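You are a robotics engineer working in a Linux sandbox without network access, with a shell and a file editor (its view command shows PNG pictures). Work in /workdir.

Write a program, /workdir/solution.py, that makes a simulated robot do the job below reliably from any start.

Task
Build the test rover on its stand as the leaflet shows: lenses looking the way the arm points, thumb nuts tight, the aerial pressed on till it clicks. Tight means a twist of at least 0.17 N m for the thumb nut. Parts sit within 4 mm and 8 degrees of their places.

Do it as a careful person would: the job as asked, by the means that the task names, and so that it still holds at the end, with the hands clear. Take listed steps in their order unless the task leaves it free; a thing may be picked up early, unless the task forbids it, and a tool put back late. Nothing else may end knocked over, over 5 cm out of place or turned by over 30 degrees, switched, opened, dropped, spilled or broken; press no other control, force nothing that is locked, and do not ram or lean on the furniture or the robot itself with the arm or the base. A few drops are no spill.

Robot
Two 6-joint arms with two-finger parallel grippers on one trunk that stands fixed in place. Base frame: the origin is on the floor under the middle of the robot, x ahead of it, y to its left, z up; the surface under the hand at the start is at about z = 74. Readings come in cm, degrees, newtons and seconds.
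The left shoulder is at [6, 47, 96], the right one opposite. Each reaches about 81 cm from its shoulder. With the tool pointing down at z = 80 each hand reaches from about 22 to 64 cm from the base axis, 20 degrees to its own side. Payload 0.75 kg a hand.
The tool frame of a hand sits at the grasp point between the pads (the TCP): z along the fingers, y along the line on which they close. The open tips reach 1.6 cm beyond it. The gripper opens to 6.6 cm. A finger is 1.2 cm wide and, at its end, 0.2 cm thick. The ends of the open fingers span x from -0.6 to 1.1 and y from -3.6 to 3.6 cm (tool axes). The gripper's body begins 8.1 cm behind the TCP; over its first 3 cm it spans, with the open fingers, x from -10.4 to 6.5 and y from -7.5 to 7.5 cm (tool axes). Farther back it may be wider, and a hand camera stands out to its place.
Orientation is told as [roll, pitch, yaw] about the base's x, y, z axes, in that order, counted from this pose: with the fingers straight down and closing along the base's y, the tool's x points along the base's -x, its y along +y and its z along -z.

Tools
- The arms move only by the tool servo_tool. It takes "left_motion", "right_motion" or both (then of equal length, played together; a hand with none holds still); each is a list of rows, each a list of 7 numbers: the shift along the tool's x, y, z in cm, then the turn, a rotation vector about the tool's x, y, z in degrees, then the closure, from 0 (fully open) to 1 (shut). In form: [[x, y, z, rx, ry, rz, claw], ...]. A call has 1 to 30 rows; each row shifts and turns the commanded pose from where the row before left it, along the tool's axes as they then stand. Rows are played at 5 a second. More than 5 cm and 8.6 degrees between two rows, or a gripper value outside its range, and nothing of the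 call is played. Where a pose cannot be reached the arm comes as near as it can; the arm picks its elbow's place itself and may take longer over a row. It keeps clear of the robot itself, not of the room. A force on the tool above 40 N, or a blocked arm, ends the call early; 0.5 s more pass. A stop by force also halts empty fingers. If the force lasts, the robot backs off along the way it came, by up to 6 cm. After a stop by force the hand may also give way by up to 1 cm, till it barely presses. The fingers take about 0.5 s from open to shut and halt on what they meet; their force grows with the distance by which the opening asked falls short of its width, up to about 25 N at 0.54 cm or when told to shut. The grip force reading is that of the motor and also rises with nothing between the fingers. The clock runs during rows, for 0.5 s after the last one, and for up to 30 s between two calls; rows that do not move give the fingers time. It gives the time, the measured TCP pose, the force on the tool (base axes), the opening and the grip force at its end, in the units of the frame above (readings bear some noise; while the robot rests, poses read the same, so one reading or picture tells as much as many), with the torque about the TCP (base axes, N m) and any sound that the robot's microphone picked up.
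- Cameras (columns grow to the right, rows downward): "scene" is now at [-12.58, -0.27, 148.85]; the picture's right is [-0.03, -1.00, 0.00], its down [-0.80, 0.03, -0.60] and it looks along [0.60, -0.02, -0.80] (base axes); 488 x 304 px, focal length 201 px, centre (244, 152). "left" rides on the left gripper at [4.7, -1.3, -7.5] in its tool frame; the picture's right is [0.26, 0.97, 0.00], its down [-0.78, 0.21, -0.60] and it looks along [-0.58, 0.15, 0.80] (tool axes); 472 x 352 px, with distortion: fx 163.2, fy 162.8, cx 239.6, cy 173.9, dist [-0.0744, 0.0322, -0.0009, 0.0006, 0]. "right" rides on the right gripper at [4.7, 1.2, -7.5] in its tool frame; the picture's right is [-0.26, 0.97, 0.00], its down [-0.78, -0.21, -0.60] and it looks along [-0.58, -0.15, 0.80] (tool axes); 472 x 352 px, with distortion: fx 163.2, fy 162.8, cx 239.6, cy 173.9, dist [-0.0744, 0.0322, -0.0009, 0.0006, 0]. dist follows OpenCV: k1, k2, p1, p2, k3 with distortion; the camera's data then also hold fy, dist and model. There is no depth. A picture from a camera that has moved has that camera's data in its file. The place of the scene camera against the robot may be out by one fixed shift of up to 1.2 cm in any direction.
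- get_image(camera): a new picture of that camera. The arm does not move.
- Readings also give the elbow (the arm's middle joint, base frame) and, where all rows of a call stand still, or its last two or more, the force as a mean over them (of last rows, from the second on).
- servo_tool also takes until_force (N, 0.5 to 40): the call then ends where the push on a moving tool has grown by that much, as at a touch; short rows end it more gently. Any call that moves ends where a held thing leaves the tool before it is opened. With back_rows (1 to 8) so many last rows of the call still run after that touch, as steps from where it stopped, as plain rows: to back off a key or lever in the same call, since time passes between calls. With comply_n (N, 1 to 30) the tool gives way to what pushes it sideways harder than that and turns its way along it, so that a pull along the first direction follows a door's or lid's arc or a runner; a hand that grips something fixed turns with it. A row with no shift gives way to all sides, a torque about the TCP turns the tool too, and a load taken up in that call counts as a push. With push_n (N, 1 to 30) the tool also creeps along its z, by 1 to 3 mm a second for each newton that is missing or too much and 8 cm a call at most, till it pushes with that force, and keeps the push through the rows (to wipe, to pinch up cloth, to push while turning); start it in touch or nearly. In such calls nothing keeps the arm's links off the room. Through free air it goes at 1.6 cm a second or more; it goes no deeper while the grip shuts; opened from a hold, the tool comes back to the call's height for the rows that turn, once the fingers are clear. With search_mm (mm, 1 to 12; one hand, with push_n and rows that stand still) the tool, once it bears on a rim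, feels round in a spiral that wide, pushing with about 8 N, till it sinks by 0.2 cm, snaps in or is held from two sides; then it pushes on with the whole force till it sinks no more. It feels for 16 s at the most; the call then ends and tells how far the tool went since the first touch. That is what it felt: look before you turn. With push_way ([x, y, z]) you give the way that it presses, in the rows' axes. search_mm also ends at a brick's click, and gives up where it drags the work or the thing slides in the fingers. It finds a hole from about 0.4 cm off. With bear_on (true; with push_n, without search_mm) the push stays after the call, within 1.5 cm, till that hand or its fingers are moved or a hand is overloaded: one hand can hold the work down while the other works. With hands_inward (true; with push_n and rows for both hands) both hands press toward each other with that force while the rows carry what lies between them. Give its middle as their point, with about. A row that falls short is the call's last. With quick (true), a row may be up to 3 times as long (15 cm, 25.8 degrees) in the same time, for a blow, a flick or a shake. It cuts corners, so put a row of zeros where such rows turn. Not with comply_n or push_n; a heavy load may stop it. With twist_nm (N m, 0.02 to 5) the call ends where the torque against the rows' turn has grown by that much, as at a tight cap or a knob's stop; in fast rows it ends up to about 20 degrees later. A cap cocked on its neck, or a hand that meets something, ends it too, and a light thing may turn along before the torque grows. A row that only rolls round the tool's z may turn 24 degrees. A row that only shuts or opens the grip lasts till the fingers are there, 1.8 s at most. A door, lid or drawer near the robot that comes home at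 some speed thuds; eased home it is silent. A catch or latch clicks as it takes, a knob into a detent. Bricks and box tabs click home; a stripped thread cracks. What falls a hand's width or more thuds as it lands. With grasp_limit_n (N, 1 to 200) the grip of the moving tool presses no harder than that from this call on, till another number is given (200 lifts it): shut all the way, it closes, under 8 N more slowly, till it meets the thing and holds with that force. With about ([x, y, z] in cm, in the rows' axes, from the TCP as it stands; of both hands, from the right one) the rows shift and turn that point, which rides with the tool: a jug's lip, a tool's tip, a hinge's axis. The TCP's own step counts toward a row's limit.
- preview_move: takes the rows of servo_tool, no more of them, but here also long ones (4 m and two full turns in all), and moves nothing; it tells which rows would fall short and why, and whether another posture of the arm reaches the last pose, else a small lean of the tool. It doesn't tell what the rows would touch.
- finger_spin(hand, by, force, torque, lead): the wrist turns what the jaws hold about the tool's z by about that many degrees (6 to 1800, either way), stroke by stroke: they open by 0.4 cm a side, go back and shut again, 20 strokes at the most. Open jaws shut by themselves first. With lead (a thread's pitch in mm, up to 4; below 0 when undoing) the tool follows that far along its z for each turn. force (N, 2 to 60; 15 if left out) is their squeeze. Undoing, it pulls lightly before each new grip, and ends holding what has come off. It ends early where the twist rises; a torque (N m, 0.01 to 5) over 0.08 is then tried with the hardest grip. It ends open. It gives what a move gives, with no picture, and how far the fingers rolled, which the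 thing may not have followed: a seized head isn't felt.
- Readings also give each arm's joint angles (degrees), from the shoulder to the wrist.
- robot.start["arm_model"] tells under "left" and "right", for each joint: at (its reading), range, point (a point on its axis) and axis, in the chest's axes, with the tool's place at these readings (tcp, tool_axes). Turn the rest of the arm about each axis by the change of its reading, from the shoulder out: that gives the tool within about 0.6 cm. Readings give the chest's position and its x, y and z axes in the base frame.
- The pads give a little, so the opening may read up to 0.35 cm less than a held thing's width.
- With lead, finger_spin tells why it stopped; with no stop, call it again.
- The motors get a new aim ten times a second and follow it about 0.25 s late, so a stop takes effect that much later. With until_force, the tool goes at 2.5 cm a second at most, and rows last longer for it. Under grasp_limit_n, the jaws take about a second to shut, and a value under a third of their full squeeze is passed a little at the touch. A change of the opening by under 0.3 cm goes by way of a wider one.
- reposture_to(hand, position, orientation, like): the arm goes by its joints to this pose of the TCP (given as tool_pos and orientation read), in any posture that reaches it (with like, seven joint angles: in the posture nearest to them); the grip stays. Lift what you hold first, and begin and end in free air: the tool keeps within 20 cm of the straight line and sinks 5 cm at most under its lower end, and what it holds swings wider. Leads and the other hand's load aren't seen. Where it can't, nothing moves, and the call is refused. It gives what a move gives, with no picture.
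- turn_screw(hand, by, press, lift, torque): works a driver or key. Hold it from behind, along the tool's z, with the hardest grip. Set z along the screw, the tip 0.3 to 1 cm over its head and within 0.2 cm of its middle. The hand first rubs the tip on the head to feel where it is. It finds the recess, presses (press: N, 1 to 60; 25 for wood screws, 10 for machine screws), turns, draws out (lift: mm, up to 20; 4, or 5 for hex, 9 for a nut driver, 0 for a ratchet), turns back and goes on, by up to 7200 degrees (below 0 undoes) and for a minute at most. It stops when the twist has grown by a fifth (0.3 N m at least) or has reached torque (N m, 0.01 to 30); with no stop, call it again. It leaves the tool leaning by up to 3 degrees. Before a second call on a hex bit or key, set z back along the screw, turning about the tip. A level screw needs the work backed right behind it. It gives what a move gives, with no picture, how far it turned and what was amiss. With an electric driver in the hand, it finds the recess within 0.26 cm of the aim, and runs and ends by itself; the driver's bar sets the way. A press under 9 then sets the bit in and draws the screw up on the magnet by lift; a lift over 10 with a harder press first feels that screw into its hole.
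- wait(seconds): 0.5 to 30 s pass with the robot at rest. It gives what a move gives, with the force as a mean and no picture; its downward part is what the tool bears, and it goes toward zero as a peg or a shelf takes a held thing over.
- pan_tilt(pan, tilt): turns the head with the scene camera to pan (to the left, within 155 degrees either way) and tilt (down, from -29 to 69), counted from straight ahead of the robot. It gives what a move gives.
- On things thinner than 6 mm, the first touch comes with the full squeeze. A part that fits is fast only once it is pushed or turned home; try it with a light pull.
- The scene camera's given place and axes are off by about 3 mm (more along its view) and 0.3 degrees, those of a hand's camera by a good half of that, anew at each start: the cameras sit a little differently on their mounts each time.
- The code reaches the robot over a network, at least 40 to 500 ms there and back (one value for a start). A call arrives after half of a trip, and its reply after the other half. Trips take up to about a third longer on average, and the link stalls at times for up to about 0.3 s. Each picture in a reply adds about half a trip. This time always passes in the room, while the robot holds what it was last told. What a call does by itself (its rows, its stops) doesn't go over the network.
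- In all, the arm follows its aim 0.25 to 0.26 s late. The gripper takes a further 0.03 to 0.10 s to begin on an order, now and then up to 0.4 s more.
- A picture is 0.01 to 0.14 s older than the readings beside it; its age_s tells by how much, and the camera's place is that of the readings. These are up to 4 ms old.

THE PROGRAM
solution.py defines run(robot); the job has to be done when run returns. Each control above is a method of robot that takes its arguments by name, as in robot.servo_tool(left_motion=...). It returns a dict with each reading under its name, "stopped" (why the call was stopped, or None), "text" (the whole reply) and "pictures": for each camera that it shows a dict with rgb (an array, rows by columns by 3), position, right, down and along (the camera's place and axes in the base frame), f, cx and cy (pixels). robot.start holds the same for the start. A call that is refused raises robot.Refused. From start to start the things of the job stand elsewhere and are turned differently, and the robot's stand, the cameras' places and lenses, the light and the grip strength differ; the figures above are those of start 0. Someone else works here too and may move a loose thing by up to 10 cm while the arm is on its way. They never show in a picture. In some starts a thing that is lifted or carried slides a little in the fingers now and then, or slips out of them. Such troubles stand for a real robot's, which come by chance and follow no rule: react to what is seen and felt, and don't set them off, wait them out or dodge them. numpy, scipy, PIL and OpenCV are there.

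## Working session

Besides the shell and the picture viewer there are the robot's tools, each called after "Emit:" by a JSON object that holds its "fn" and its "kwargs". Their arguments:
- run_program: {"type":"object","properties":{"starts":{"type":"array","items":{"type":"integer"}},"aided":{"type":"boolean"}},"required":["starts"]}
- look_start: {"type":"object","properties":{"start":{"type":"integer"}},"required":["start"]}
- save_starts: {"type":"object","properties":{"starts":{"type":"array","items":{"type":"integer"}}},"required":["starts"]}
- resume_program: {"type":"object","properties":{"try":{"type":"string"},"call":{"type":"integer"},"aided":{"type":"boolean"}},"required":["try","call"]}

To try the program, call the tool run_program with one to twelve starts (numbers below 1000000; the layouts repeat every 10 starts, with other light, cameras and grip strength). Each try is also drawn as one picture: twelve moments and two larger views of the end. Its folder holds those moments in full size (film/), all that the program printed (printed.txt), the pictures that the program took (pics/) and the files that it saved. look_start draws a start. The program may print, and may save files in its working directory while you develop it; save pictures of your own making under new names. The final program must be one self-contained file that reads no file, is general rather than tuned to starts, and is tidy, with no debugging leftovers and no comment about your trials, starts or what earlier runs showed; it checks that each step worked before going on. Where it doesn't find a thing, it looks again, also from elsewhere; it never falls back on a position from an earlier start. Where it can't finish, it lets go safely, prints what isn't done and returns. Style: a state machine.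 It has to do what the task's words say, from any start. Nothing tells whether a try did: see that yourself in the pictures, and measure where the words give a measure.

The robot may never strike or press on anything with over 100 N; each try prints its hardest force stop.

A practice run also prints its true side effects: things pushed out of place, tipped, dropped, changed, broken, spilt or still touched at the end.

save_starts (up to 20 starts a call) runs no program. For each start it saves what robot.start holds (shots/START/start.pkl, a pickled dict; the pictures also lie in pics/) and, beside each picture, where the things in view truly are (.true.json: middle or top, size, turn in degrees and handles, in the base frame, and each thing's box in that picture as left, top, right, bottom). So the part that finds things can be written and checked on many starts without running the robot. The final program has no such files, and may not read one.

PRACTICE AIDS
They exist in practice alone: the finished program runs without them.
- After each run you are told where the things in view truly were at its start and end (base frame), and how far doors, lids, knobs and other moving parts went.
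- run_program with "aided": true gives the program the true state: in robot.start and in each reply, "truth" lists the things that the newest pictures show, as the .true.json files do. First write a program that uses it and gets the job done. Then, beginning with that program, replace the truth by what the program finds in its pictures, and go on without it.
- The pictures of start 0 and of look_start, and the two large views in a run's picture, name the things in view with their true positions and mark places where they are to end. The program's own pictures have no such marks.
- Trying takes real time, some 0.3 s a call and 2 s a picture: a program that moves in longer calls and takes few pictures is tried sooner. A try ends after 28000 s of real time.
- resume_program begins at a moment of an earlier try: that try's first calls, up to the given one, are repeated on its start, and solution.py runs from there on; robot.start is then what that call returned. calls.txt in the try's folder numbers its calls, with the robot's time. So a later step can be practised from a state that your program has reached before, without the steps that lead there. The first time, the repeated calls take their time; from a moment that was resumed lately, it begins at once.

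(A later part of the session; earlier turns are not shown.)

```bash
cd /workdir; cat src/75_move.py src/78_scout.py; cat dev/harness.py
```

```text
# ---------------------------------------------------------------- moving


class Stopped(Trouble):
    """The robot has ended a motion early."""


def claw_for(width):
    return float(np.clip(0.988 - width / 6.76, 0, 1))


def straight(arm, start, end):
    """Joint angles along the straight way between two poses of the tool."""
    twists = np.outer(np.linspace(0, 1, 10), twist_between(start, end, start[:3, 3]))
    path = arm.solve(screw(twists, start[:3, 3]) @ start)
    if abs(np.diff(path, axis=0)).max() > 25:
        raise Trouble("out of reach")
    return path


class Mover:
    """The robot's controls, in terms of true poses on the bench."""

    def __init__(self, robot, world):
        self.robot, self.world, self.reply, self.clicked = robot, world, None, False

    def call(self, arm, control, **arguments):
        self.reply = getattr(self.robot, control)(**arguments)
        text = self.reply["text"]
        for sound in re.findall("snap|click|pop", " ".join(re.findall("heard:.*", text))):
            self.clicked = sound != "pop"
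        for each in self.world.arms:
            each.read(self.reply)
        self.world.follow_hands()
        if self.reply["stopped"] or "stopped in row" in text or "out of reach" in text:
            arm.aim, arm.strays = arm.joints, np.inf
            if arm.part and "left the tool" in text:
                arm.part.misses, arm.part = 2, None
            raise Stopped(self.reply["stopped"] or "the arm fell short")

    def aim_at(self, arm, aim):
        """Gives the joints this very aim. Rows are relative, and let it stray a little with each call."""
        aim = np.clip(aim, *JOINT_ENDS)
        tool = arm.shoulder @ links(aim)[2]
        angles = Rotation.from_matrix(tool[:3, :3] * (-1, 1, -1)).as_euler("xyz", degrees=True)
        try:
            self.call(arm, "reposture_to", hand=arm.side, position=tool[:3, 3].tolist(), orientation=angles.tolist(),
                      like=np.insert(aim * arm.mirror, 2, 0).tolist())
            arm.aim, arm.strays = aim, 0
        except self.robot.Refused:
            DEV_SAY("REFUSED", aim, __import__("sys").exc_info()[1])  # DEV
            self.send(arm, [aim])

    def step(self, arm, tool):
        """A short and exact motion. A joint that goes on the same way keeps the lag that friction has given it."""
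        change = arm.solve(tool) - arm.joints
        if abs(change).max() > 35 or abs(np.clip(change, *JOINT_ENDS - arm.joints) - change).max() > 1:
            raise Trouble("out of reach")
        before = np.zeros(6) if arm.strays else arm.heading
        arm.heading = np.where(abs(change) > 0.04, np.sign(change), before)
        onward = (arm.heading == before) & (before != 0)
        self.aim_at(arm, np.where(onward, arm.aim + change, arm.aim_for(arm.joints + change, arm.heading)))

    def approach(self, arm, tools):
        """Steps through poses, each step making up for the error of the one before."""
        for tool in tools:
            self.step(arm, tool)
        if norm((arm.tool - tools[-1])[:3, 3]) > 0.7:
            raise Trouble("something is in the way")

    def send(self, arm, aims, claws=None, **options):
        """Takes the arm's aim through these joint angles, a row for each."""
        aims, rows = np.vstack([arm.aim, np.clip(aims, *JOINT_ENDS)]), []
        claws = np.broadcast_to(arm.claw if claws is None else claws, len(aims) - 1)
        poses, longest = links(aims)[2], 2.95 if options.get("quick") else 0.98
        for step, claw in zip(inverse(poses[:-1]) @ poses[1:], claws):
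            twist = twist_between(np.eye(4), step, np.zeros(3))
            count = 1 + int(max(norm(twist[3:]) / 5, np.degrees(norm(twist[:3])) / 8.6) / longest)
            rows += [np.r_[twist[3:] @ rotation_by(twist[:3] * n / count) / count, np.degrees(twist[:3]) / count,
                           claw].tolist() for n in range(count)]
        arm.aim, arm.claw, arm.strays = aims[-1], claws[-1], arm.strays + 1
        for first in range(0, len(rows), 30):
            self.call(arm, "servo_tool", **{arm.side + "_motion": rows[first:first + 30]}, **options)

    def trace(self, arm, paths, pace=1.0, **options):
        """Follows paths of joint angles one after the other, easing into and out of each."""
        joints = [arm.joints[None]]
        for path, pace in zip(paths, np.broadcast_to(pace, len(paths))):
            poses = links(path)[2]
            lengths = np.r_[0, np.maximum(norm(np.diff(poses[:, :3, 3], axis=0), axis=1) / 4,
                                          angle_between(poses[1:], poses[:-1]) / 8).cumsum()] / pace
            speeds = np.ones(int(lengths[-1]) + 2)
            speeds[[0, -1]] = 0.4
            marks = speeds.cumsum() * lengths[-1] / speeds.sum()
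            joints.append(np.transpose([np.interp(marks, lengths, column) for column in path.T]))
        joints = np.vstack(joints)
        changes = joints[1:] - joints[np.maximum(np.arange(len(joints) - 1) - 1, 0)]
        changes[-1] = joints[-1] - paths[-1][len(paths[-1]) // 2]
        self.send(arm, arm.aim_for(joints[1:], changes), **options)

    def travel(self, arm, joints):
        if arm.strays > 12:
            self.relax(arm)
        stops = [arm.joints] + free_path(self.world, arm, np.clip(joints, *JOINT_ENDS))
        self.trace(arm, [np.linspace(a, b, 20) for a, b in zip(stops, stops[1:])])

    def slide(self, arm, tool, pace=0.3):
        """Moves the tool along a straight line."""
        self.trace(arm, [straight(arm, arm.tool, tool)], pace)

    def relax(self, arm):
        """Aims at where the arm is, so that it pushes on nothing."""
        arm.heading = np.zeros(6)
        self.aim_at(arm, arm.aim_for(arm.joints, 0))

    def press(self, arm, point, newtons):
        """Leans straight down on a point with this much more force."""
        torques = -newtons / 100 * np.degrees(arm.sway(1, point)[5, :6])
        self.aim_at(arm, arm.aim + torques / STIFFNESS)

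    def wiggle(self, arm, radius=0.7, turns=3):
        """Lets the wrist lead the tool round in a spiral, out and back in."""
        angles = np.arange(1, 6 * turns + 1) * np.pi / 3
        sizes = np.degrees(radius / HAND) * np.sin(angles / turns / 2) ** 2
        swing = np.zeros((len(angles), 6))
        swing[:, 3] = sizes * np.cos(angles) / max(np.sin(np.radians(arm.joints[4])), 0.4)
        swing[:, 4] = sizes * np.sin(angles)
        swing[:, 5] = 2 * sizes * np.sin(1.5 * angles)
        self.send(arm, arm.aim + swing)

    def open(self, arm, width):
        if abs(claw_for(width) - arm.claw) > 0.05:
            self.send(arm, [arm.aim], claw_for(width))

    def park(self, arm):
        if not arm.parked:
            self.travel(arm, np.r_[PARKED[:5], arm.joints[5]])

    def withdraw(self, arm):
        """Takes a hand that is among things the way that clears them best."""
        if not arm.part and arm.claw == 1:
            self.open(arm, arm.width + PLAY)
        if self.world.room(arm, arm.joints[None], 3)[0] < 1.5:
            back = -arm.tool[:3, 2]
            ways = unit([EZ, back, EZ + back] if arm.part else [back, EZ + back, EZ])
            paths = np.clip(arm.solve(frame(position=ways[:, None] * np.c_[:6]) @ arm.tool), *JOINT_ENDS)
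            gaps = np.array([self.world.room(arm, path[1:], 3) for path in paths])
            merits = gaps.mean(1) + 4 * np.minimum(gaps.min(1), 0.2) - abs(paths - arm.joints).max((1, 2)) / 100
            self.trace(arm, [paths[np.argmax(merits - (0, 0.2, 0.4))]], 0.3)

    def look(self, arm):
        picture = self.robot.get_image(camera=arm.side)["pictures"][arm.side]
        return self.world.observe(arm, self.world.view_from(arm, picture))


class Descent:
    """The way of a held part down into a place. A seat on the rover may move with each picture.

    It keeps the odds of where the hole truly is, which fall wherever the part has met the rim.
    """

    OFFSETS = np.mgrid[-12:13, -12:13].reshape(2, -1).T / 20
    CATCHES = np.exp(-(cdist(OFFSETS, OFFSETS) / 0.13) ** 4)

    def __init__(self, mover, arm, pose):
        self.mover, self.world, self.arm, self.part, self.pose = mover, mover.world, arm, arm.part, pose
        kind = self.part.kind
        self.job = next((job for job in self.world.open_jobs(kind) if self.world.sits(Part(kind, pose), job)), None)
        self.depth = kind.depth if self.job or kind.at_home(pose) else 0
        self.odds = np.exp(-(norm(self.OFFSETS, axis=1) / 0.2) ** 1.5)
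        self.lag, self.under_way = 0, False

    @property
    def target(self):
        return shift(z=self.part.kind.proud) @ self.world.nearest_seat(self.job, self.pose) if self.job else self.pose

    @property
    def height(self):
        return (self.part.pose - self.target)[2, 3]

    @property
    def give(self):
        """How far the aim may run on past a touch, before the push would turn the part in the fingers."""
        tool = self.arm.tool
        lever = abs(np.cross((self.part.pose - tool)[:3, 3], EZ) @ tool[:3, 1])
        return np.clip(1.2 / (lever + 0.1), 0.3, 0.9)

    def tool_at(self, height):
        offset = self.OFFSETS[(self.odds @ self.CATCHES).argmax()]
        return shift(*offset, height) @ self.target @ self.arm.grip

    def sink(self, floor, give):
        """Steps down to a height, or till something holds the part back by `give`."""
        for _ in range(70):
            before = self.height
            if before < floor or self.lag > give:
                break
            stride = 0.28 if -0.6 < before - self.depth < 0.5 else 0.42
            free = self.lag < 0.15 and before > self.depth - 0.05
            self.mover.step(self.arm, self.tool_at(before - stride) if free else shift(z=-stride) @ self.arm.tool)
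            self.lag = max(self.lag + stride - (before - self.height), 0) * self.under_way
            self.under_way = True
            if self.lag < 0.15 and free:
                self.lag /= 2

    def ease(self, tool):
        """Takes the push off by going to this pose."""
        self.mover.relax(self.arm)
        self.mover.step(self.arm, tool)
        self.lag, self.under_way = 0, False

    def missed(self):
        self.odds *= 1 - 0.85 * self.CATCHES[norm(self.OFFSETS - (self.part.pose - self.target)[:2, 3], axis=1).argmin()]
        self.ease(shift(z=max(self.depth - self.height, 0) + 1.2) @ self.arm.tool)


class Scout:
    """Looks for parts with the hands' cameras, and adds them to the world."""

    BY_SIZE = CHASSIS, DECK, WING, LEG, BATTERY, COMPUTER, CORER, DISH, MAST, WHIP, HEAD, NUT
    # Places on the bench to look at, and from how far.
    ROUND = ((-21, 16, 31), (-21, 40, 31), (-8, 45, 31), (7.5, 39, 26), (7.5, 27, 26), (-8, 22, 31), (8, 8, 28),
             (-10, 2, 31), (-21, -10, 31), (-8, -22, 31), (8, -10, 28), (6, -38, 31), (-8, -45, 31), (-21, -38, 31))

    def __init__(self, mover):
        self.mover, self.world, self.hints = mover, mover.world, []

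    def face(self, point, distance, before, arms):
        """Turns a hand's camera on a point, away from the places before. Gives the arm, or None."""
        def effort(arm):
            return norm(arm.root[:3, 3] - point) + 0.3 * norm(arm.tool[:3, 3] - point)

        for arm in sorted(arms, key=effort):
            goal = vantage(self.world, arm, point, distance, before)
            if goal is not None:
                if not self.world.other(arm).part:
                    self.mover.park(self.world.other(arm))
                self.mover.travel(arm, goal)
                if not arm.part:
                    self.mover.open(arm, WIDE_OPEN)
                return arm
        return None

    def view(self, point, distance, before=()):
        """A list with the contour of one new view of a point, or an empty one."""
        arm = self.face(point, distance, [contour.view.centre for contour in before], self.world.arms)
        return list(filter(None, [arm and self.mover.look(arm)]))

    def admit(self, part, sighting):
        part.pose, part.misses, part.proven = sighting.pose, 0, False
        self.world.add(part, 4 * sighting.doubt + spread(0.5, 0.05))

    def sweep(self):
        """Looks over the whole bench for all that is missing."""
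        views = [view for x, y, distance in self.ROUND for view in self.view(RANDOM.normal((x, y, 1), (0.2, 1.5, 0)), distance)]
        evidence = [Evidence(seen.view, self.world.obstacles()) for seen in views]
        for kind in self.BY_SIZE if views else ():
            while self.world.lacks(kind):
                sighting = sight(kind, evidence)
                part = sighting and Part(kind, sighting.pose)
                if part and not (sighting.sure and sighting.backing > (0.9 if kind is NUT else 0.7)):
                    self.hints.append(part)
                if not (part and sighting.sure):
                    break
                self.admit(part, sighting)
                for each in evidence:
                    each.cover(part)

    def follow_up(self):
        """Looks closely where a part was half seen, and where one that was known is no longer seen."""
        self.hints += [part for part in self.world.parts if part.misses > 1 and not part.job]
        while self.hints:
            hint = self.hints.pop()
            if hint in self.world.parts or self.world.lacks(hint.kind):
                self.inspect(hint)

    def inspect(self, part):
        """Looks afresh, from several sides, for a part near the place that it had. Tells whether it is found."""
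        if part in self.world.parts:
            self.world.remove(part)
        views, evidence, sighting = [], [], None
        for distance in (18, 16, 17, 30) if part.kind is NUT else (24, 25, 27, 33):
            near = sighting and sighting.sure
            views += self.view(carry(sighting.pose if near else part.pose, part.shape.middle), distance, views)
            evidence += [Evidence(seen.view, self.world.obstacles()) for seen in views[len(evidence):]]
            if len(views) > 1:
                sighting = sight(part.kind, evidence, [part.pose])
                if sighting and sighting.sure and (near or sighting.backing > 0.8 and sighting.pose[2, 2] > 0.9):
                    break
        if sighting and sighting.sure:
            self.admit(part, sighting)
        return part in self.world.parts

    def find_in_hand(self, arm, views):
        """Tries other ways in which the part may lie between the fingers. Tells whether one fits better."""
        part, evidence = arm.part, [Evidence(seen.view, self.world.obstacles(arm.part)) for seen in views]
        pads = arm.tool @ inverse(PAD) @ shift(z=0.6)
        slips = RANDOM.normal(0, (0.03, 0.5, 0.06, 0.4, 0.02, 0.5), (3000, 6)) * RANDOM.uniform(0.2, 1.5, (3000, 1))
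        poses = pads @ screw(slips) @ inverse(pads) @ part.pose
        poses = distinct(part.kind, poses[np.argsort(-evidence[0].quick_scores(part.shape, poses))], 4, 8)
        poses = poses if part.proven else [*poses, *flipped(part.shape, part.pose)]
        kept, *others = (examine(part.kind, pose, spread(3, 0.15), evidence) for pose in (part.pose, *poses))
        best = max(others, key=lambda sighting: sighting.score)
        if best.backing < max(kept.backing + 0.1, 0.6) or best.score < kept.score:
            return False
        part.pose, arm.grip = best.pose, inverse(best.pose) @ arm.tool
        return True
# development wrapper: logging, truth-based finding, checkpoints
import sys,os,pickle,time,json,glob,traceback; sys.path.insert(0,'/workdir/dev')
from rover import *
import rover
np.set_printoptions(precision=2,suppress=True,linewidth=220)
K={'rover chassis':CHASSIS,'wheel leg':LEG,'rover battery':BATTERY,'rover computer':COMPUTER,'rover deck':DECK,'solar wing':WING,'camera mast':MAST,'camera head':HEAD,'dish aerial':DISH,'coring arm':CORER,'thumb nut':NUT,'whip aerial':WHIP}
KINDS={k.name:k for k in list(K.values())+[NUT,WHIP]}
T0=time.time(); G={'n':0,'pic':0,'truth':None,'B':None,'t':0}; LOG=[]
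def say(*a): print('[%d %ds %ds]'%(G['n'],G['t'],time.time()-T0),*a,flush=True)
class Spy:
    def __init__(s,r): s.r=r; s.start=r.start; s.Refused=r.Refused
    def __getattr__(s,k):
        def f(**a):
            r=getattr(s.r,k)(**a); G['n']+=1; G['t']=r.get('time',G['t'])
            if r.get('truth'):
                old=[t for t in G['truth'] or [] if t['name'] not in [x['name'] for x in r['truth']] or (t['name'] in('wheel leg','solar wing') and t not in r['truth'])]; G['truth']=r['truth']+old[:30]
            if G['t']>G.get('until',9999): raise SystemError
            if k=='get_image': G['last']=r['pictures'][a['camera']]
            if r.get('stopped'): say('STOPPED',r['stopped'])
            odd=[l for l in r['text'].split('\n') if l and not l.startswith(('left_','right_','time','chest','head pan','left joints','right joints','truth','stops so far','stopped in'))]
            if odd and k!='get_image': say('TEXT',odd)
            return r
        return f
def tw(a,b,p): t=twist_between(a,b,p); return np.r_[np.degrees(t[:3]).round(1),t[3:]]
def true_of(part):
    c=[t for t in G['truth'] or [] if K.get(t['name']) is part.kind]
    if not c or G['B'] is None: return ''
    p=carry(G['B'],part.centre); t=min(c,key=lambda t:norm(t['centre']-p))
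    return 'est-true %s yaw %.0f/%.0f tilt %.0f/%.0f'%(p-t['centre'],np.degrees(np.arctan2(part.pose[1,0],part.pose[0,0])),t['yaw'],np.degrees(np.arccos(min(1,part.pose[2,2]))),t['tilt'])
def wrap(cls,name):
    def deco(f):
        old=getattr(cls,name); setattr(cls,name,lambda s,*a,**k:f(old,s,*a,**k))
    return deco
@wrap(Mover,'send')
def _(old,s,arm,aims,*a,**k):
    q0,a0=arm.joints,arm.aim
    try: return old(s,arm,aims,*a,**k)
    finally: LOG.append(dict(n=G['n'],side=arm.side,q0=q0,a0=a0,aims=np.array(aims),q=arm.joints,held=arm.part and arm.part.name,by=sys._getframe(2).f_code.co_name,F=s.reply[arm.side+'_contact_force'],M=s.reply[arm.side+'_moment']))
def force(s,arm): return 'F%s M%s'%(np.round(s.reply[arm.side+'_contact_force']).astype(int),np.array(s.reply[arm.side+'_moment']))
@wrap(Mover,'approach')
def _(old,s,arm,tools):
    try: old(s,arm,tools)
    finally: say('    approach',arm.side[0],'err',tw(tools[-1],arm.tool,tools[-1][:3,3]))
@wrap(Mover,'step')
def _(old,s,arm,t):
    old(s,arm,t); d=G.get('way')
    if d: G['trail'].append('%d,%d,%d'%tuple((100*(d.part.pose-d.target)[:3,3]).round()))
@wrap(Descent,'sink')
def _(old,s,floor,give):
    G['way'],G['trail']=s,['(%d)'%(100*s.height)]
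    try: r=old(s,floor,give)
    finally: G['way']=None
    say('    sink',s.arm.side[0],'to %d,%d'%tuple((100*(s.tool_at(0)-s.target@s.arm.grip)[:2,3]).round()),':',' '.join(G['trail']),'lag %.2f/%.2f'%(s.lag,give),tw(s.target,s.part.pose,EZ)[:3]); return r
@wrap(Mover,'aim_at')
def _(old,s,arm,aim):
    q0,a0=arm.joints,arm.aim
    try: return old(s,arm,aim)
    finally: LOG.append(dict(n=G['n'],side=arm.side,q0=q0,a0=a0,aims=np.array([aim]),q=arm.joints,held=arm.part and arm.part.name,by='aim',F=s.reply[arm.side+'_contact_force'],M=s.reply[arm.side+'_moment']))
def seat_err():
    b=G['builder']
    if not b.part or not b.job: return ''
    e=tw(b.world.nearest_seat(b.job,b.part.pose),b.part.pose,b.part.pose[:3,3]); return 'seat%s'%e if norm(e[3:5])<2 else ''
@wrap(Mover,'wiggle')
def _(old,s,arm,*a): old(s,arm,*a); say('    wiggle',a,force(s,arm),seat_err())
@wrap(Mover,'press')
def _(old,s,arm,p,n): old(s,arm,p,n); say('    press',n,force(s,arm),seat_err())
@wrap(Mover,'travel')
def _(old,s,arm,q): old(s,arm,q); say('    travel',arm.side,q.round().astype(int),'dq',arm.joints-q)
OBSERVE=World.observe
@wrap(World,'observe')
def _(old,s,arm,view):
    b=G.get('builder'); part=b and b.part; p0=view.pose; q0=part and part.pose; c=old(s,arm,view); G['pic']+=1
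    say('    look',G['pic'],arm.side,'none' if c is None else '%.2f'%c.backing()[0],'cam %.1f %.2f'%(angle_between(p0,view.pose),norm(p0[:3,3]-view.centre)),
        *(['%.2f/%d'%c.backing(part),'moved',tw(q0,part.pose,part.centre),true_of(part)] if part and c and part in c.bodies else []))
    pickle.dump(dict(pic=G['last'],side=arm.side,pose=view.pose,prior=p0,past=np.packbits(view.past_fingers),mount=view.mount,tool=arm.tool,width=arm.width,n=G['n'],truth=G['truth'],B=G['B'],focus=part and part in s.parts and s.parts.index(part),
        parts=[(p.name,p.pose,bool(s.holder(p)),p.job is not None) for p in s.parts]),open('p%03d.pkl'%G['pic'],'wb'))
    return c
@wrap(Planner,'route')
def _(old,s,most=3):
    t=time.time(); c,r=old(s,most)
    if most: say('  route %.1f (%.1fs)'%(c,time.time()-t),[(x.arm.side,float(x.width),'HERE SEAT REST AIR'.split()[x.station.role],'tilt %.0f'%np.degrees(np.arccos(-(x.station.pose@x.grip)[2,2]))) for x in r])
    return c,r
class P(pickle.Pickler):
    def persistent_id(s,o):
        if isinstance(o,Spy): return ('robot',)
        if isinstance(o,Kind): return ('kind',o.name)
        if isinstance(o,Shape): return ('shape',next((k for k,v in KINDS.items() if v.shape is o),None))
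class U(pickle.Unpickler):
    def persistent_load(s,i): return G.get('robot') if i[0]=='robot' else KINDS[i[1]] if i[0]=='kind' else i[1] and KINDS[i[1]].shape
def restore(f):
    b,state,g=U(open(f,'rb')).load(); G.update(g); w=World([],b.world.arms[0].root@inverse(b.world.arms[0].shoulder)); b.world.fixed,b.world.beyond=w.fixed,w.beyond; G['builder']=b
    for o in b.world.parts+[b]:
        if o.job: o.job=min((j for st in LEAFLET for j in st if j.kind is o.job.kind),key=lambda j:abs(j.x-o.job.x)+abs(j.y-o.job.y))
    return b,getattr(b,state)
def watch(b):
    for nm in 'survey choose search inspect plan pick hand_over set_down rake fit tighten click check review recover let_go finish'.split():
        if hasattr(Builder,nm):
            def f(old,s,*a,nm=nm):
                if s.world and not a: P(open('ck_%04d_%s.pkl'%(G['n'],nm),'wb')).dump((s,nm,{k:G[k] for k in('n','pic','B')}))
                say(nm.upper(),s.part and s.part.name,['','aside','rake'][s.purpose],s.job and s.job[2:4],*a)
                if G.get('stop') and G['stop'](s,nm): return None
                r=old(s,*a)
                if nm=='check' and s.part.job: say('  SEATED?',s.part.name,tw(s.world.nearest_seat(s.job,s.part.pose),s.part.pose,s.part.pose[:3,3]))
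                return r
            wrap(Builder,nm)(f)
@wrap(Scout,'admit')
def _(old,s,p,g):
    old(s,p,g); say('  admit',p.name,p.centre.round(1),'%.2f'%g.backing,true_of(p) or 'up %.2f'%p.pose[2,2])
def truth_of(s):
    seen={}
    for c in ['scene','left','right']:
        for t in json.load(open(f'/workdir/shots/{s%10}/pics/000_{c}.true.json'))['things']: seen[(t['name'],tuple(t['centre']))]=t
    return list(seen.values())
def bench_of(s):
    d=[t for t in truth_of(s) if t['name']=='rover deck'][0]['centre']; return shift(d[0]-4.5,d[1]+34,75)
def world_of(s,start):
    Bi=inverse(bench_of(s)); w=World([Arm(h,start,Bi) for h in('left','right')],Bi)
    for t in truth_of(s):
        k=K[t['name']]; w.add(Part(k,Bi@shift(*t['centre'])@turn(EZ,t['yaw'])@turn(EY,t['tilt'])@shift(*-k.shape.middle)),RESTING); w.parts[-1].odd=t['tilt']>0
    return w
def tr(t):
    say('TROUBLE',t,'in',[f.name for f in traceback.extract_tb(t.__traceback__) if 'rover' in f.filename][1:])
    G['tr']=G.get('tr',0)+1
    if G['tr']>G.get('most',99): raise SystemError
rover.DEV_TROUBLE=tr; rover.DEV_SAY=say
@wrap(Scout,'find_in_hand')
def _(old,s,arm,v):
    g=arm.grip; r=old(s,arm,v); say('    in_hand',r,tw(np.eye(4),inverse(g)@arm.grip,np.zeros(3)),np.array([d[0] for d in DEV[-5:]])); return r
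def main(robot,begin=None,resume=None,stop=None):
    G['robot']=spy=Spy(robot); G['stop']=stop; s=int(os.getcwd().split('start')[-1].split('_')[0]); G['B']=bench_of(s); G['s']=s
    watch(None)
    try:
        if resume: b,state=restore(resume)
        else: G['builder']=b=Builder(spy); state=None
        if begin: state=begin(b) or state
        b.run(state or b.survey)
    except Exception: print(traceback.format_exc()[-1500:])
    pickle.dump(LOG,open('moves.pkl','wb')); say('END cpu %.0f'%time.process_time()); print(' '*G.get('pad',3000))
def skipping(skip):
    old=World.open_steps; World.open_steps=lambda s:[st for st in old(s) if not any(st[0] in LEAFLET[i] for i in skip)]
def side_view(b,o,p,elev,dist=13,seen=()):
    C=frame(Rotation.random(9000,random_state=1).as_matrix(),p)@shift(z=-dist)@turn(EX,-18); q=o.solve(C@inverse(o.mount)); d=unit(C[:,:3,3]-p)
    c=strain(q)+abs(q-o.joints).max(1)/100+10*abs(d[:,2]-elev)+sum(4*np.maximum(d@e,0)**2 for e in seen)
    for i in np.argsort(c)[:300]:
        if np.isfinite(c[i]) and clearance(b.world.obstacles(),*o.balls(q[i],6.6),3)>1.5: b.mover.open(o,6.6); b.mover.travel(o,q[i]); b.mover.look(o); say('SHOWN',G['pic']); return d[i]
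def by_truth(b):
    b.world=world_of(G['s'],b.robot.start); b.mover=Mover(b.robot,b.world)
    b.scout=Scout(b.mover)
    for a in b.world.arms: b.mover.look(a)
    return b.choose
def no_tighten():
    def f(old,s): s.part.fast=True; s.part.kind.proud_dev=1; say('(tighten skipped)'); return s.choose
    wrap(Builder,'tighten')(f)
def go_on(n=5):
    old=World.open_steps
    def f(s):
        b=G.get('builder'); held=b and b.world and b.world.holder(b.part)
        return list(filter(None,([j for j in st if not b or b.troubles[j]<n or (held and j==b.job)] for st in old(s))))
    World.open_steps=f; rover.MOST_TROUBLES=n
```

```bash
cd /workdir/dev; ./py see.py 037_start110 14 15 16 17 d=0 2>&1 | tail -3; cat ck.py; cat see.py
```

```text
from see import *
import harness as H
def ck(r,n):
    n,k=n if isinstance(n,tuple) else (n,'')
    f=sorted(f for f in glob.glob(rundir(r)+'/ck_*_%s*'%k) if int(f.split('ck_')[-1][:4])<=n)[-1]; return H.restore(f)[0]
def near(b,arm,q=None,width=None,k=3):
    c,r=arm.balls(arm.joints if q is None else q,width or arm.width); T=arm.frames(arm.joints if q is None else q)[1]; out=[]
    for o in b.world.obstacles():
        g=clearance([o],c[:,None],r[:,None],9); i=g.argmin(); out.append((round(float(g[i]),2),o.name,carry(inverse(T),c[i]).round(1).tolist(),carry(inverse(o.pose),c[i]).round(1).tolist()))
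    return sorted(out)[:k]
def why(w,p,k=8,pose=None):
    P=Planner(w,p); out=[]; pose=p.pose if pose is None else pose
    for side,arm in enumerate(w.arms):
        c=P.guess(arm,Station(HERE,pose,0))
        for g in np.flatnonzero(np.isfinite(c)):
            T=pose@P.grips[g]@frame(position=np.outer((0,-2,-4,-6),EZ)); gaps=[(round(float(hand_gaps([o],T,min(P.widths[g]+PLAY,6.6)).min()),2),o.name[:8]) for o in P.bodies]
            out.append((min(gaps),arm.side[0],'w',float(P.widths[g]),'tilt %.0f'%np.degrees(np.arccos(-T[0,2,2])),'roll %.2f'%T[0,2,1],P.grips[g][:3,3].round(1).tolist(),'%.1f+%.1f'%(c[g],P.grip_costs[g])))
    for o in sorted(out,reverse=True)[:k]: print('  ',*o)
# see.py run ids... [c=half] [d=0] [S=scale] [n=cols] [N=size] [at=x,y,z] [top=rows]
from dv import *
KINDS={k.name:k for k in vars(rover).copy().values() if isinstance(k,Kind)}
def rundir(r): return r if '/' in r else sorted(glob.glob('/workdir/runs/*start'+r[1:]) if r[0]=='s' else glob.glob('/workdir/runs/'+r+'*'))[-1]
W=World([])
def pic(run,i):
    d=load('%s/p%03d.pkl'%(run,i)); v=View(d['pic'],d['pose']); v.d=d
    if 'past' in d: v.open=np.unpackbits(d['past']).reshape(v.open.shape)
    v.hide_fingers(d.get('mount',inverse(d['tool'])@d['pose']),d['width'])
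    return v,[Part(KINDS[p[0]],p[1]) for p in d['parts']]
if __name__=='__main__':
    o=dict(a.split('=') for a in sys.argv if '=' in a); a=[a for a in sys.argv[1:] if '=' not in a]; run=rundir(a[0]); ims=[]
    for i in a[1:]:
        if ':' in i: r,i=i.split(':'); run=rundir(r)
        v,parts=pic(run,int(i)); f=v.d['focus']; crop=None
        if 'c' in o: crop=(eval(o['at']) if 'at' in o else carry(parts[f].pose,eval(o['lp'])) if 'lp' in o else parts[f].centre,float(o['c']),int(o.get('N',400)))
        S=float(o.get('S',1.5)) if not crop else min(8,crop[2]/(2*crop[1]*v.focal/abs(v.project(np.array(crop[0],float))[1])))
        im=overlay(v,W.fixed+parts,S=S,crop=crop,dots=o.get('d')!='0')
        if not crop: im=im[:int(S*int(o.get('top',260)))].copy()
        ims.append(lab(im,i))
    sheet(ims,min(len(ims),int(o.get('n',4 if 'c' in o else 2))))
```

View /workdir/tmp/a.png

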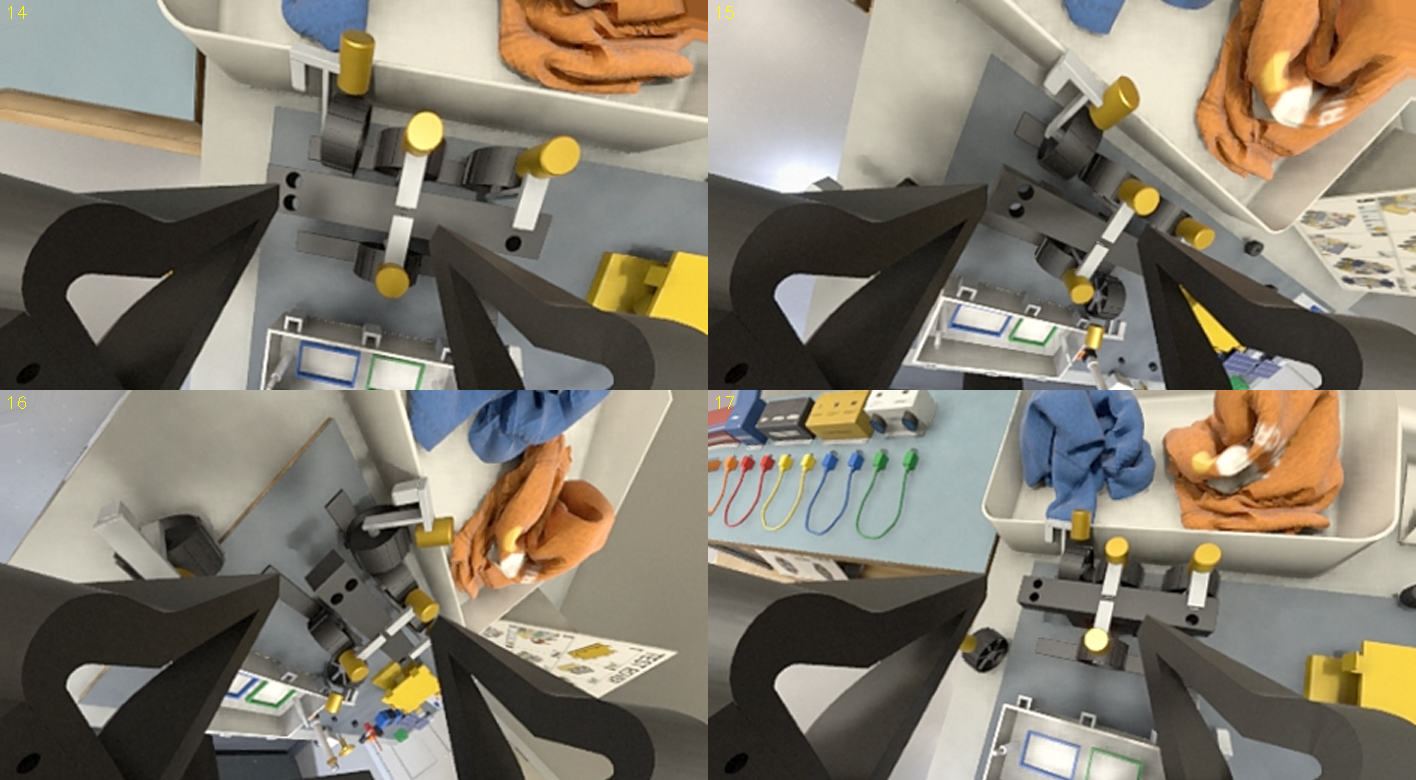

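```bash
cd /workdir/dev; ./py ed.py clearance; ./py ed.py Shape; cat ed.py | head -30
```

```text
def clearance(bodies, centres, radii, enough):
    """The least gap between the bodies and a set of balls, for each set in a stack of them."""
    points = centres.reshape(-1, 3)
    radii = np.broadcast_to(radii, centres.shape[:-1]).ravel()
    gaps, spots = np.full(len(points), float(enough)), np.ascontiguousarray(points.T, np.float32)
    reach = (radii + enough).astype(np.float32)
    for body in bodies:
        half = abs(body.pose[:3, :3]) @ (body.shape.high - body.shape.middle)
        outside = abs(spots - np.float32(body.centre)[:, None]) - np.float32(half)[:, None]
        near = np.flatnonzero(outside.max(0) < reach)
        for some in np.split(near, range(4000, len(near), 4000)) if len(near) else ():
            distances = body.shape.distances(carry(inverse(body.pose), points[some])).min(0)
            gaps[some] = np.minimum(gaps[some], distances - radii[some])
    return gaps.reshape(centres.shape[:-1]).min(-1)
class Shape:
    """A rigid set of solids, with points sampled along its edges and over its faces."""

    def __init__(self, solids, step=0.25):
        self.round = np.array([s.round for s in solids])
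        self.paint = np.array([s.paint for s in solids])
        self.pose = np.array([s.pose for s in solids])
        self.half = np.array([s.half for s in solids])
        self.into = inverse(self.pose).astype(np.float32)
        self.extent = self.half.copy()
        self.extent[self.round, :2] = self.half[self.round, :2].max(1, keepdims=True)
        self._sample_edges(step)

    def points(self, index, spots):
        """Places of spots that are given in their solids' own measure, from -1 to 1."""
        scale = self.half[index].copy()
        radius = (scale[:, 0] * (1 - spots[:, 2]) + scale[:, 1] * (1 + spots[:, 2])) / 2
        scale[:, :2] = np.where(self.round[index, None], radius[:, None], scale[:, :2])
        return self.directions(index, spots * scale) + self.pose[index, :3, 3]

    def directions(self, index, vectors):
        return np.einsum("nij,nj->ni", self.pose[index, :3, :3], vectors)

    def distances(self, points):
        """Signed distances from each solid to each point."""
        local = self.into[:, :3, :3] @ points.T.astype(np.float32) + self.into[:, :3, 3:]
        gap = abs(local) - self.half[..., None].astype(np.float32)
        (x, y, z), (lower, upper, half) = local[self.round].swapaxes(0, 1), self.half[self.round].T[..., None]
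        slope, out = (upper - lower) / (2 * half), np.sqrt(x * x + y * y)
        flank = (out - (lower + upper) / 2 - slope * np.clip(z, -half, half)) / np.hypot(1, slope)
        gap[self.round, 0], gap[self.round, 1] = np.maximum(flank, out - np.maximum(lower, upper)), -99
        outside = np.maximum(gap, 0)
        return np.sqrt((outside * outside).sum(1)) + np.minimum(gap.max(1), 0)

    @cached_property
    def faces(self):
        """Points scattered over the surface, with their normals and paints."""
        random, areas = np.random.default_rng(0), self.extent.prod(1, keepdims=True) / self.extent
        index, axis = np.divmod(random.choice(areas.size, 2000, p=areas.ravel() / areas.sum()), 3)
        spots = random.uniform(-1, 1, (len(index), 3))
        normals = np.eye(3)[axis] * np.sign(spots)
        spots = np.where(normals, normals, spots)
        rods = self.round[index]
        spots[rods, :2] = unit(spots[rods, :2]) * abs(spots[rods, :2]).max(1, keepdims=True)
        half, flank = self.half[index], rods & (axis < 2)
        normals[flank] = unit(np.c_[spots[:, :2], (half[:, 0] - half[:, 1]) / (2 * half[:, 2])])[flank]
        points, normals = self.points(index, spots), self.directions(index, normals)
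        bare = self.paint_at(points + 0.01 * normals) == UNKNOWN
        return points[bare], normals[bare], self.paint[index[bare]]

    @cached_property
    def hull(self):
        """A few points that stand for the shape when it is carried past other things."""
        points = np.vstack([self.edges, self.faces[0]])
        return points[spaced(points, int(20 + 7 * self.radius))]

    @cached_property
    def beds(self):
        """Poses in which the shape lies on a face of its convex hull, the likeliest first, and their chances."""
        hull = ConvexHull(self.edges)
        a, b, c = self.edges[hull.simplices].swapaxes(0, 1)
        _, first, face = np.unique(np.round(hull.equations[:, :3] * 20) + 0, True, True, axis=0)
        areas = np.bincount(face, norm(np.cross(b - a, c - a), axis=1))
        order = np.argsort(-areas)
        return (np.array([shift(z=-plane[3]) @ upright(-plane[:3]) for plane in hull.equations[first[order]]]),
                areas[order] / areas.sum())

    @cached_property
    def sights(self):
        """Many directions; for each 60 points that show and 20 just beside them, their paints, and the area."""
        random, found = np.random.default_rng(0), []
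        directions, cell = unit(random.normal(size=(3000, 3))), (self.radius + 0.8) / 22
        grid = np.mgrid[-22:23, -22:23, :1].reshape(3, -1).T * cell
        for direction in directions[spaced(directions, 150)]:
            eye = self.middle + 30 * direction
            scene = Scene([Body("", self, np.eye(4))], eye)
            rays = unit(grid @ upright(direction)[:3, :3] - 30 * direction)
            depth, met = scene.cast(rays)
            gaps, (rows, columns) = distance_transform_edt(met.reshape(45, 45) < 0, cell, return_indices=True)
            zones = np.flatnonzero(met >= 0), np.flatnonzero(abs(gaps - 0.55 - cell) < cell / 2)
            some = np.concatenate([zone[((np.arange(count) + random.random(count)) * len(zone) / count).astype(int)]
                                   for zone, count in zip(zones, (60, 20))])
            nearest = (45 * rows + columns).ravel()[some]
            found.append((direction, np.float32(eye + rays[some] * depth[nearest, None]).T, scene.paint[met[nearest]],
                          len(zones[0]) * cell ** 2))
        return [np.array(column) for column in zip(*found)]

    def paint_at(self, points):
        distances = self.distances(points)
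        return np.where(distances.min(0) < 0, self.paint[distances.argmin(0)], UNKNOWN)

    def _sample_edges(self, step):
        found = []
        for i, half in enumerate(self.half):
            if self.round[i]:
                for end, radius in ((-1, half[0]), (1, half[1])):
                    around = np.linspace(0, 2 * np.pi, max(8, int(6.3 * radius / step)), False)
                    out = np.c_[np.cos(around), np.sin(around), 0 * around]
                    found.append((i, out + end * EZ, np.cross(EZ, out), out, end * EZ))
                continue
            for axis, a, b in itertools.product(range(3), (-1, 1), (-1, 1)):
                along, first, second = np.roll(np.eye(3), -axis, 0)
                count = int(2 * half[axis] / max(step, half[axis] / 50) + 0.3)
                spots = np.outer((2 * np.arange(count) + 1 - count) / max(count, 1), along)
                found.append((i, spots + a * first + b * second, along, a * first, b * second))
        index = np.concatenate([np.full(len(f[1]), f[0]) for f in found])
        line = np.concatenate([np.full(len(f[1]), n) for n, f in enumerate(found)])
        spots, along, first, second = (
            np.vstack([np.broadcast_to(f[k], f[1].shape) for f in found]) for k in range(1, 5))
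        points = self.points(index, spots)
        self.low, self.high = points.min(0), points.max(0)
        self.middle = (self.low + self.high) / 2
        self.radius = norm(points - self.middle, axis=1).max()
        along, first, second = (self.directions(index, v) for v in (along, first, second))
        beside = [self.paint_at(points + 0.004 * v)
                  for v in (first - second, second - first, first + second)]
        flush = ((np.maximum(*beside[:2]) == self.paint[index]) & (np.minimum(*beside[:2]) == UNKNOWN)
                 & (beside[0] != beside[1]))
        keep = np.where(beside[2] == UNKNOWN, ~flush,
                        (beside[0] == UNKNOWN) | (beside[1] == UNKNOWN))
        keep &= abs(points).max(1) < KNOWN_SPAN
        self.edges, self.tangents, self.lines = points[keep], along[keep], line[keep]
        self.edge_solids, self.edge_spots = index[keep], spots[keep]
        counts = np.where(self.round, 2 * self.half[:, 2] / step + 0.3, 0).astype(int)
        self.flank_solids = np.repeat(np.arange(len(counts)), counts)
        self.flank_heights = np.concatenate([(2 * np.arange(n) + 1 - n) / max(n, 1) for n in counts])

    def outline(self, eye):
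        """Edge points, with the flanks of the rods as seen from the eye: places, tangents, lines."""
        index = np.tile(self.flank_solids, 2)
        side = np.repeat([-1, 1], len(self.flank_solids))
        local, half = carry(inverse(self.pose), eye)[index], self.half[index]
        slope = (half[:, 1] - half[:, 0]) / (2 * half[:, 2])
        ratio = (half[:, :2].mean(1) + slope * local[:, 2]) / (norm(local[:, :2], axis=1) + 1e-9)
        around = np.arctan2(local[:, 1], local[:, 0]) + side * np.arccos(np.clip(ratio, -1, 1))
        spots = np.c_[np.cos(around), np.sin(around), np.tile(self.flank_heights, 2)]
        along = self.directions(index, unit(np.c_[spots[:, :2] * slope[:, None], 0 * slope + 1]))
        seen = abs(ratio) < 1
        self.dev = np.r_[self.edge_solids, index[seen]], np.vstack([self.edge_spots, spots[seen]])  # DEV
        return (np.vstack([self.edges, self.points(index, spots)[seen]]),
                np.vstack([self.tangents, along[seen]]),
                np.r_[self.lines, (-2 * index - 1 - (side > 0))[seen]])
import glob,re
def path(k): return glob.glob(f'/workdir/src/{k}*.py')[0] if str(k)[0].isdigit() else f'/workdir/dev/{k}.py'
def rep(k,a,b):
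    f=path(k); s=open(f).read(); assert s.count(a)==1,(k,s.count(a),a); open(f,'w').write(s.replace(a,b))
def span(s,name):
    lo=0
    for nm in name.split('.'):
        m=re.compile(r'^( *)(def|class) '+nm+r'\b',re.M).search(s,lo); assert m,name; lo=m.start()
    ind=len(m.group(1)); e=re.compile(r'\n\s*\n(?= {0,%d}\S)|\n(?= {0,%d}\S)|\n*\Z'%(ind,ind)).search(s,m.end())
    return lo,e.start()
def fn(k,name,new):
    f=path(k); s=open(f).read(); a,b=span(s,name); new=new.strip('\n')
    open(f,'w').write(s[:a]+new+s[b:] if new else s[:a].rstrip('\n')+s[b:])
def after(k,name,new):
    f=path(k); s=open(f).read(); a,b=span(s,name); open(f,'w').write(s[:b]+('\n\n' if s[a]==' ' else '\n\n\n')+new.strip('\n')+s[b:])
if __name__=='__main__':
    import sys
    for n in sys.argv[1:]:
        for f in sorted(glob.glob('/workdir/src/*.py')):
            s=open(f).read()
            try: a,b=span(s,n); print(s[a:b])
            except AssertionError: pass
```

```bash
cd /workdir; cat src/60_world.py
```

```text
# ---------------------------------------------------------------- what the robot believes

RESTING = spread((0.4, 0.4, 2), (0.15, 0.15, 0.07))
PER_PICTURE = spread(0.15, 0.015)
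SHOVED = spread((0.01, 0.01, 2), (0.6, 0.6, 0.01))


class World:
    """The poses of the parts and the errors of the arms, with their joint doubt (a Kalman filter)."""

    def __init__(self, arms, base=np.eye(4)):
        self.fixed = [Body(model.__name__, Shape(model()), np.eye(4))
                      for model in (table_model, stand_model, rack_model, holders_model)]
        self.beyond = [Body("beyond", Shape([solid], 5), np.eye(4)) for solid in keep_out(base)]
        self.stand, self.arms, self.parts, self.slots, self.doubt = self.fixed[1], arms, [], {}, np.zeros((0, 0))
        self.restart(self.stand, SHOVED / 400)
        for arm in arms:
            self.restart(arm, arm.DOUBT)

    def restart(self, thing, doubt):
        """Gives a thing a doubt that is not bound up with that of others."""
        if thing not in self.slots:
            self.slots[thing] = slice(len(self.doubt), len(self.doubt) + len(doubt))
            self.doubt = block_diag(self.doubt, doubt)
        slot = self.slots[thing]
        self.doubt[slot], self.doubt[:, slot] = 0, 0
        self.doubt[slot, slot] = doubt

    def add(self, part, doubt):
        self.parts.append(part)
        self.restart(part, doubt)

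    def remove(self, part):
        gone = self.slots.pop(part)
        self.parts.remove(part)
        self.doubt = np.delete(np.delete(self.doubt, gone, 0), gone, 1)
        for thing, slot in self.slots.items():
            if slot.start > gone.start:
                self.slots[thing] = slice(slot.start - 6, slot.stop - 6)

    def lacks(self, kind):
        return sum(job.kind is kind for step in LEAFLET for job in step) - sum(part.kind is kind for part in self.parts)

    @property
    def fitted(self):
        return sorted((part for part in self.parts if part.job), key=lambda part: part.kind is not CHASSIS)

    @property
    def loose(self):
        return [part for part in self.parts if not part.job]

    def open_steps(self):
        done = [part.job for part in self.fitted if part.fast]
        return list(filter(None, ([job for job in step if job not in done] for step in LEAFLET)))

    def open_jobs(self, kind=None):
        return [job for step in self.open_steps() for job in step if kind in (None, job.kind)]

    def seat(self, job):
        """The pose that a job's part is to have."""
        if job is None:
            return self.stand.pose
        under = next((other for step in LEAFLET for other in step if other.kind is job.onto), None)
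        base = self.seat(under)
        for poses in (part.pose @ part.kind.twins for part in self.fitted if part.job == under):
            base = poses[angle_between(poses, base).argmin()]
        return base @ shift(job.x, job.y, job.z) @ turn(EZ, job.yaw)

    def nearest_seat(self, job, pose):
        seats = self.seat(job) @ job.kind.twins
        if job.kind.round:
            local = inverse(seats[0]) @ pose
            return seats[0] @ turn(EZ, np.degrees(np.arctan2(local[1, 0], local[0, 0])))
        return seats[angle_between(seats, pose).argmin()]

    def sits(self, part, job):
        seat = self.nearest_seat(job, part.pose)
        off = (part.pose - seat)[:3, 3]
        off[2] -= np.clip(off[2], -0.2, 0 if part.fast else part.kind.proud)
        return norm(off) < 0.3 and angle_between(part.pose, seat) < 6.5

    def ghost(self, job):
        return Part(job.kind, self.seat(job))

    def ghosts_before(self, kind):
        """What has yet to go onto the rover before it is this kind's turn."""
        steps = itertools.takewhile(lambda step: all(job.kind is not kind for job in step), self.open_steps())
        return [self.ghost(job) for step in steps for job in step]

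    def together(self, bodies, doubt):
        """The joint doubt that comes of one motion of all these bodies."""
        gearing = np.zeros((len(self.doubt), 6))
        for body in bodies:
            gearing[self.slots[body]] = np.eye(6)
            gearing[self.slots[body]][3:, :3] = skew(bodies[0].centre - body.centre)
        return gearing @ doubt @ gearing.T

    def loosen(self, bodies, doubt):
        self.doubt += self.together(bodies, doubt)

    def holder(self, part):
        return next((arm for arm in self.arms if part and arm.part is part), None)

    def other(self, arm):
        return self.arms[arm is self.arms[0]]

    def obstacles(self, *without):
        return self.fixed + self.beyond + [part for part in self.parts if part not in without]

    def room(self, arm, joints, enough, other_at=None):
        """The least gap round an arm and its load, for each set of joint angles."""
        other, (centres, radii) = self.other(arm), arm.balls(joints, True)
        others, sizes = other.balls(other.joints if other_at is None else other_at)
        gaps = clearance(self.obstacles(arm.part), centres, radii, enough)
        for n in np.flatnonzero(cdist(centres[:, 0], others).min(1) < 35):
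            gaps[n] = min(gaps[n], (cdist(centres[n], others) - sizes - radii[:, None]).min())
        return gaps

    def follow_hands(self):
        for arm in self.arms:
            if arm.part:
                arm.part.pose = arm.tool @ inverse(arm.grip)

    def forget_drift(self, arm):
        kept = np.exp(-0.02 - abs(arm.joints - arm.seen_at).max() / 60)
        slot = slice(self.slots[arm].stop - 6, self.slots[arm].stop)
        arm.errors[-1] *= kept
        self.doubt[slot] *= kept
        self.doubt[:, slot] *= kept
        self.doubt[slot, slot] += (1 - kept ** 2) * arm.DRIFT
        arm.seen_at = arm.joints

    def view_from(self, arm, picture):
        arm.read_picture(picture)
        for each in self.arms:
            self.forget_drift(each)
        self.follow_hands()
        _, tool, camera = arm.frames(arm.joints)
        view, other = View(picture, camera), self.other(arm)
        view.hide_balls(*other.balls(other.joints))
        view.hide_fingers(inverse(tool) @ camera, arm.width)
        return view

    def observe(self, arm, view):
        """Learns from a hand's picture. Gives its contour, or None where it fits nowhere."""
        first = Contour(view, self.fixed + self.parts, (), 1, 6)
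        parts = [body for body, count in zip(first.bodies, np.bincount(first.owner)) if count > 8 and body in self.slots]
        gearing = np.zeros((6 + 6 * len(parts), len(self.doubt)))
        gearing[:6, self.slots[arm]] = arm.sway(2, view.centre)
        for rows, part in zip(gearing[6:].reshape(-1, 6, len(self.doubt)), parts):
            holder = self.holder(part)
            rows[:, self.slots[part]] = np.kron(np.eye(2), holder.tool[:3, :3] if holder else np.eye(3))
            if holder:
                rows[:, self.slots[holder]] = holder.sway(1, part.centre)
        tries = []
        for shove, extra in ((0, 0), (0, 0.05), (1, 0), (0, 0.3), (0, 0.3), (0, 1)):
            doubt = self.doubt + self.together([self.stand] + self.fitted, shove * SHOVED)
            doubt[self.slots[arm], self.slots[arm]] += extra * arm.DOUBT
            before = gearing @ doubt @ gearing.T + np.kron(np.eye(1 + len(parts)), PER_PICTURE)
            fit = Fit([view] + parts, before)
            contour = fit.run(first)
            tries.append((contour.backing()[0] - 0.05 * bool(tries), view.pose, doubt, before, fit, contour))
            fit.undo()
            if tries[-1][0] > 0.65:
                break
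        backing, pose, doubt, before, fit, contour = max(tries, key=lambda found: found[0])
        if backing < 0.5:
            return None
        gain = doubt @ gearing.T @ fit.stiffness
        doubt -= gain @ (before - fit.doubt) @ gain.T
        view.pose, self.doubt = pose, (doubt + doubt.T) / 2
        self.correct(gain @ fit.twists)
        for part in parts:
            backing, count = contour.backing(part)
            if count > 20 and part is not self.stand:
                part.misses = part.misses + (backing < 0.35) if backing < 0.55 else 0
        return contour

    def correct(self, change):
        for part in [self.stand] + self.parts:
            holder, twist = self.holder(part), change[self.slots[part]]
            if holder:
                holder.grip = holder.grip @ inverse(screw(twist, carry(inverse(holder.grip), part.shape.middle)))
            else:
                part.pose = screw(twist, part.centre) @ part.pose
        for arm in self.arms:
            arm.errors += change[self.slots[arm]].reshape(5, 6)
        self.follow_hands()
```

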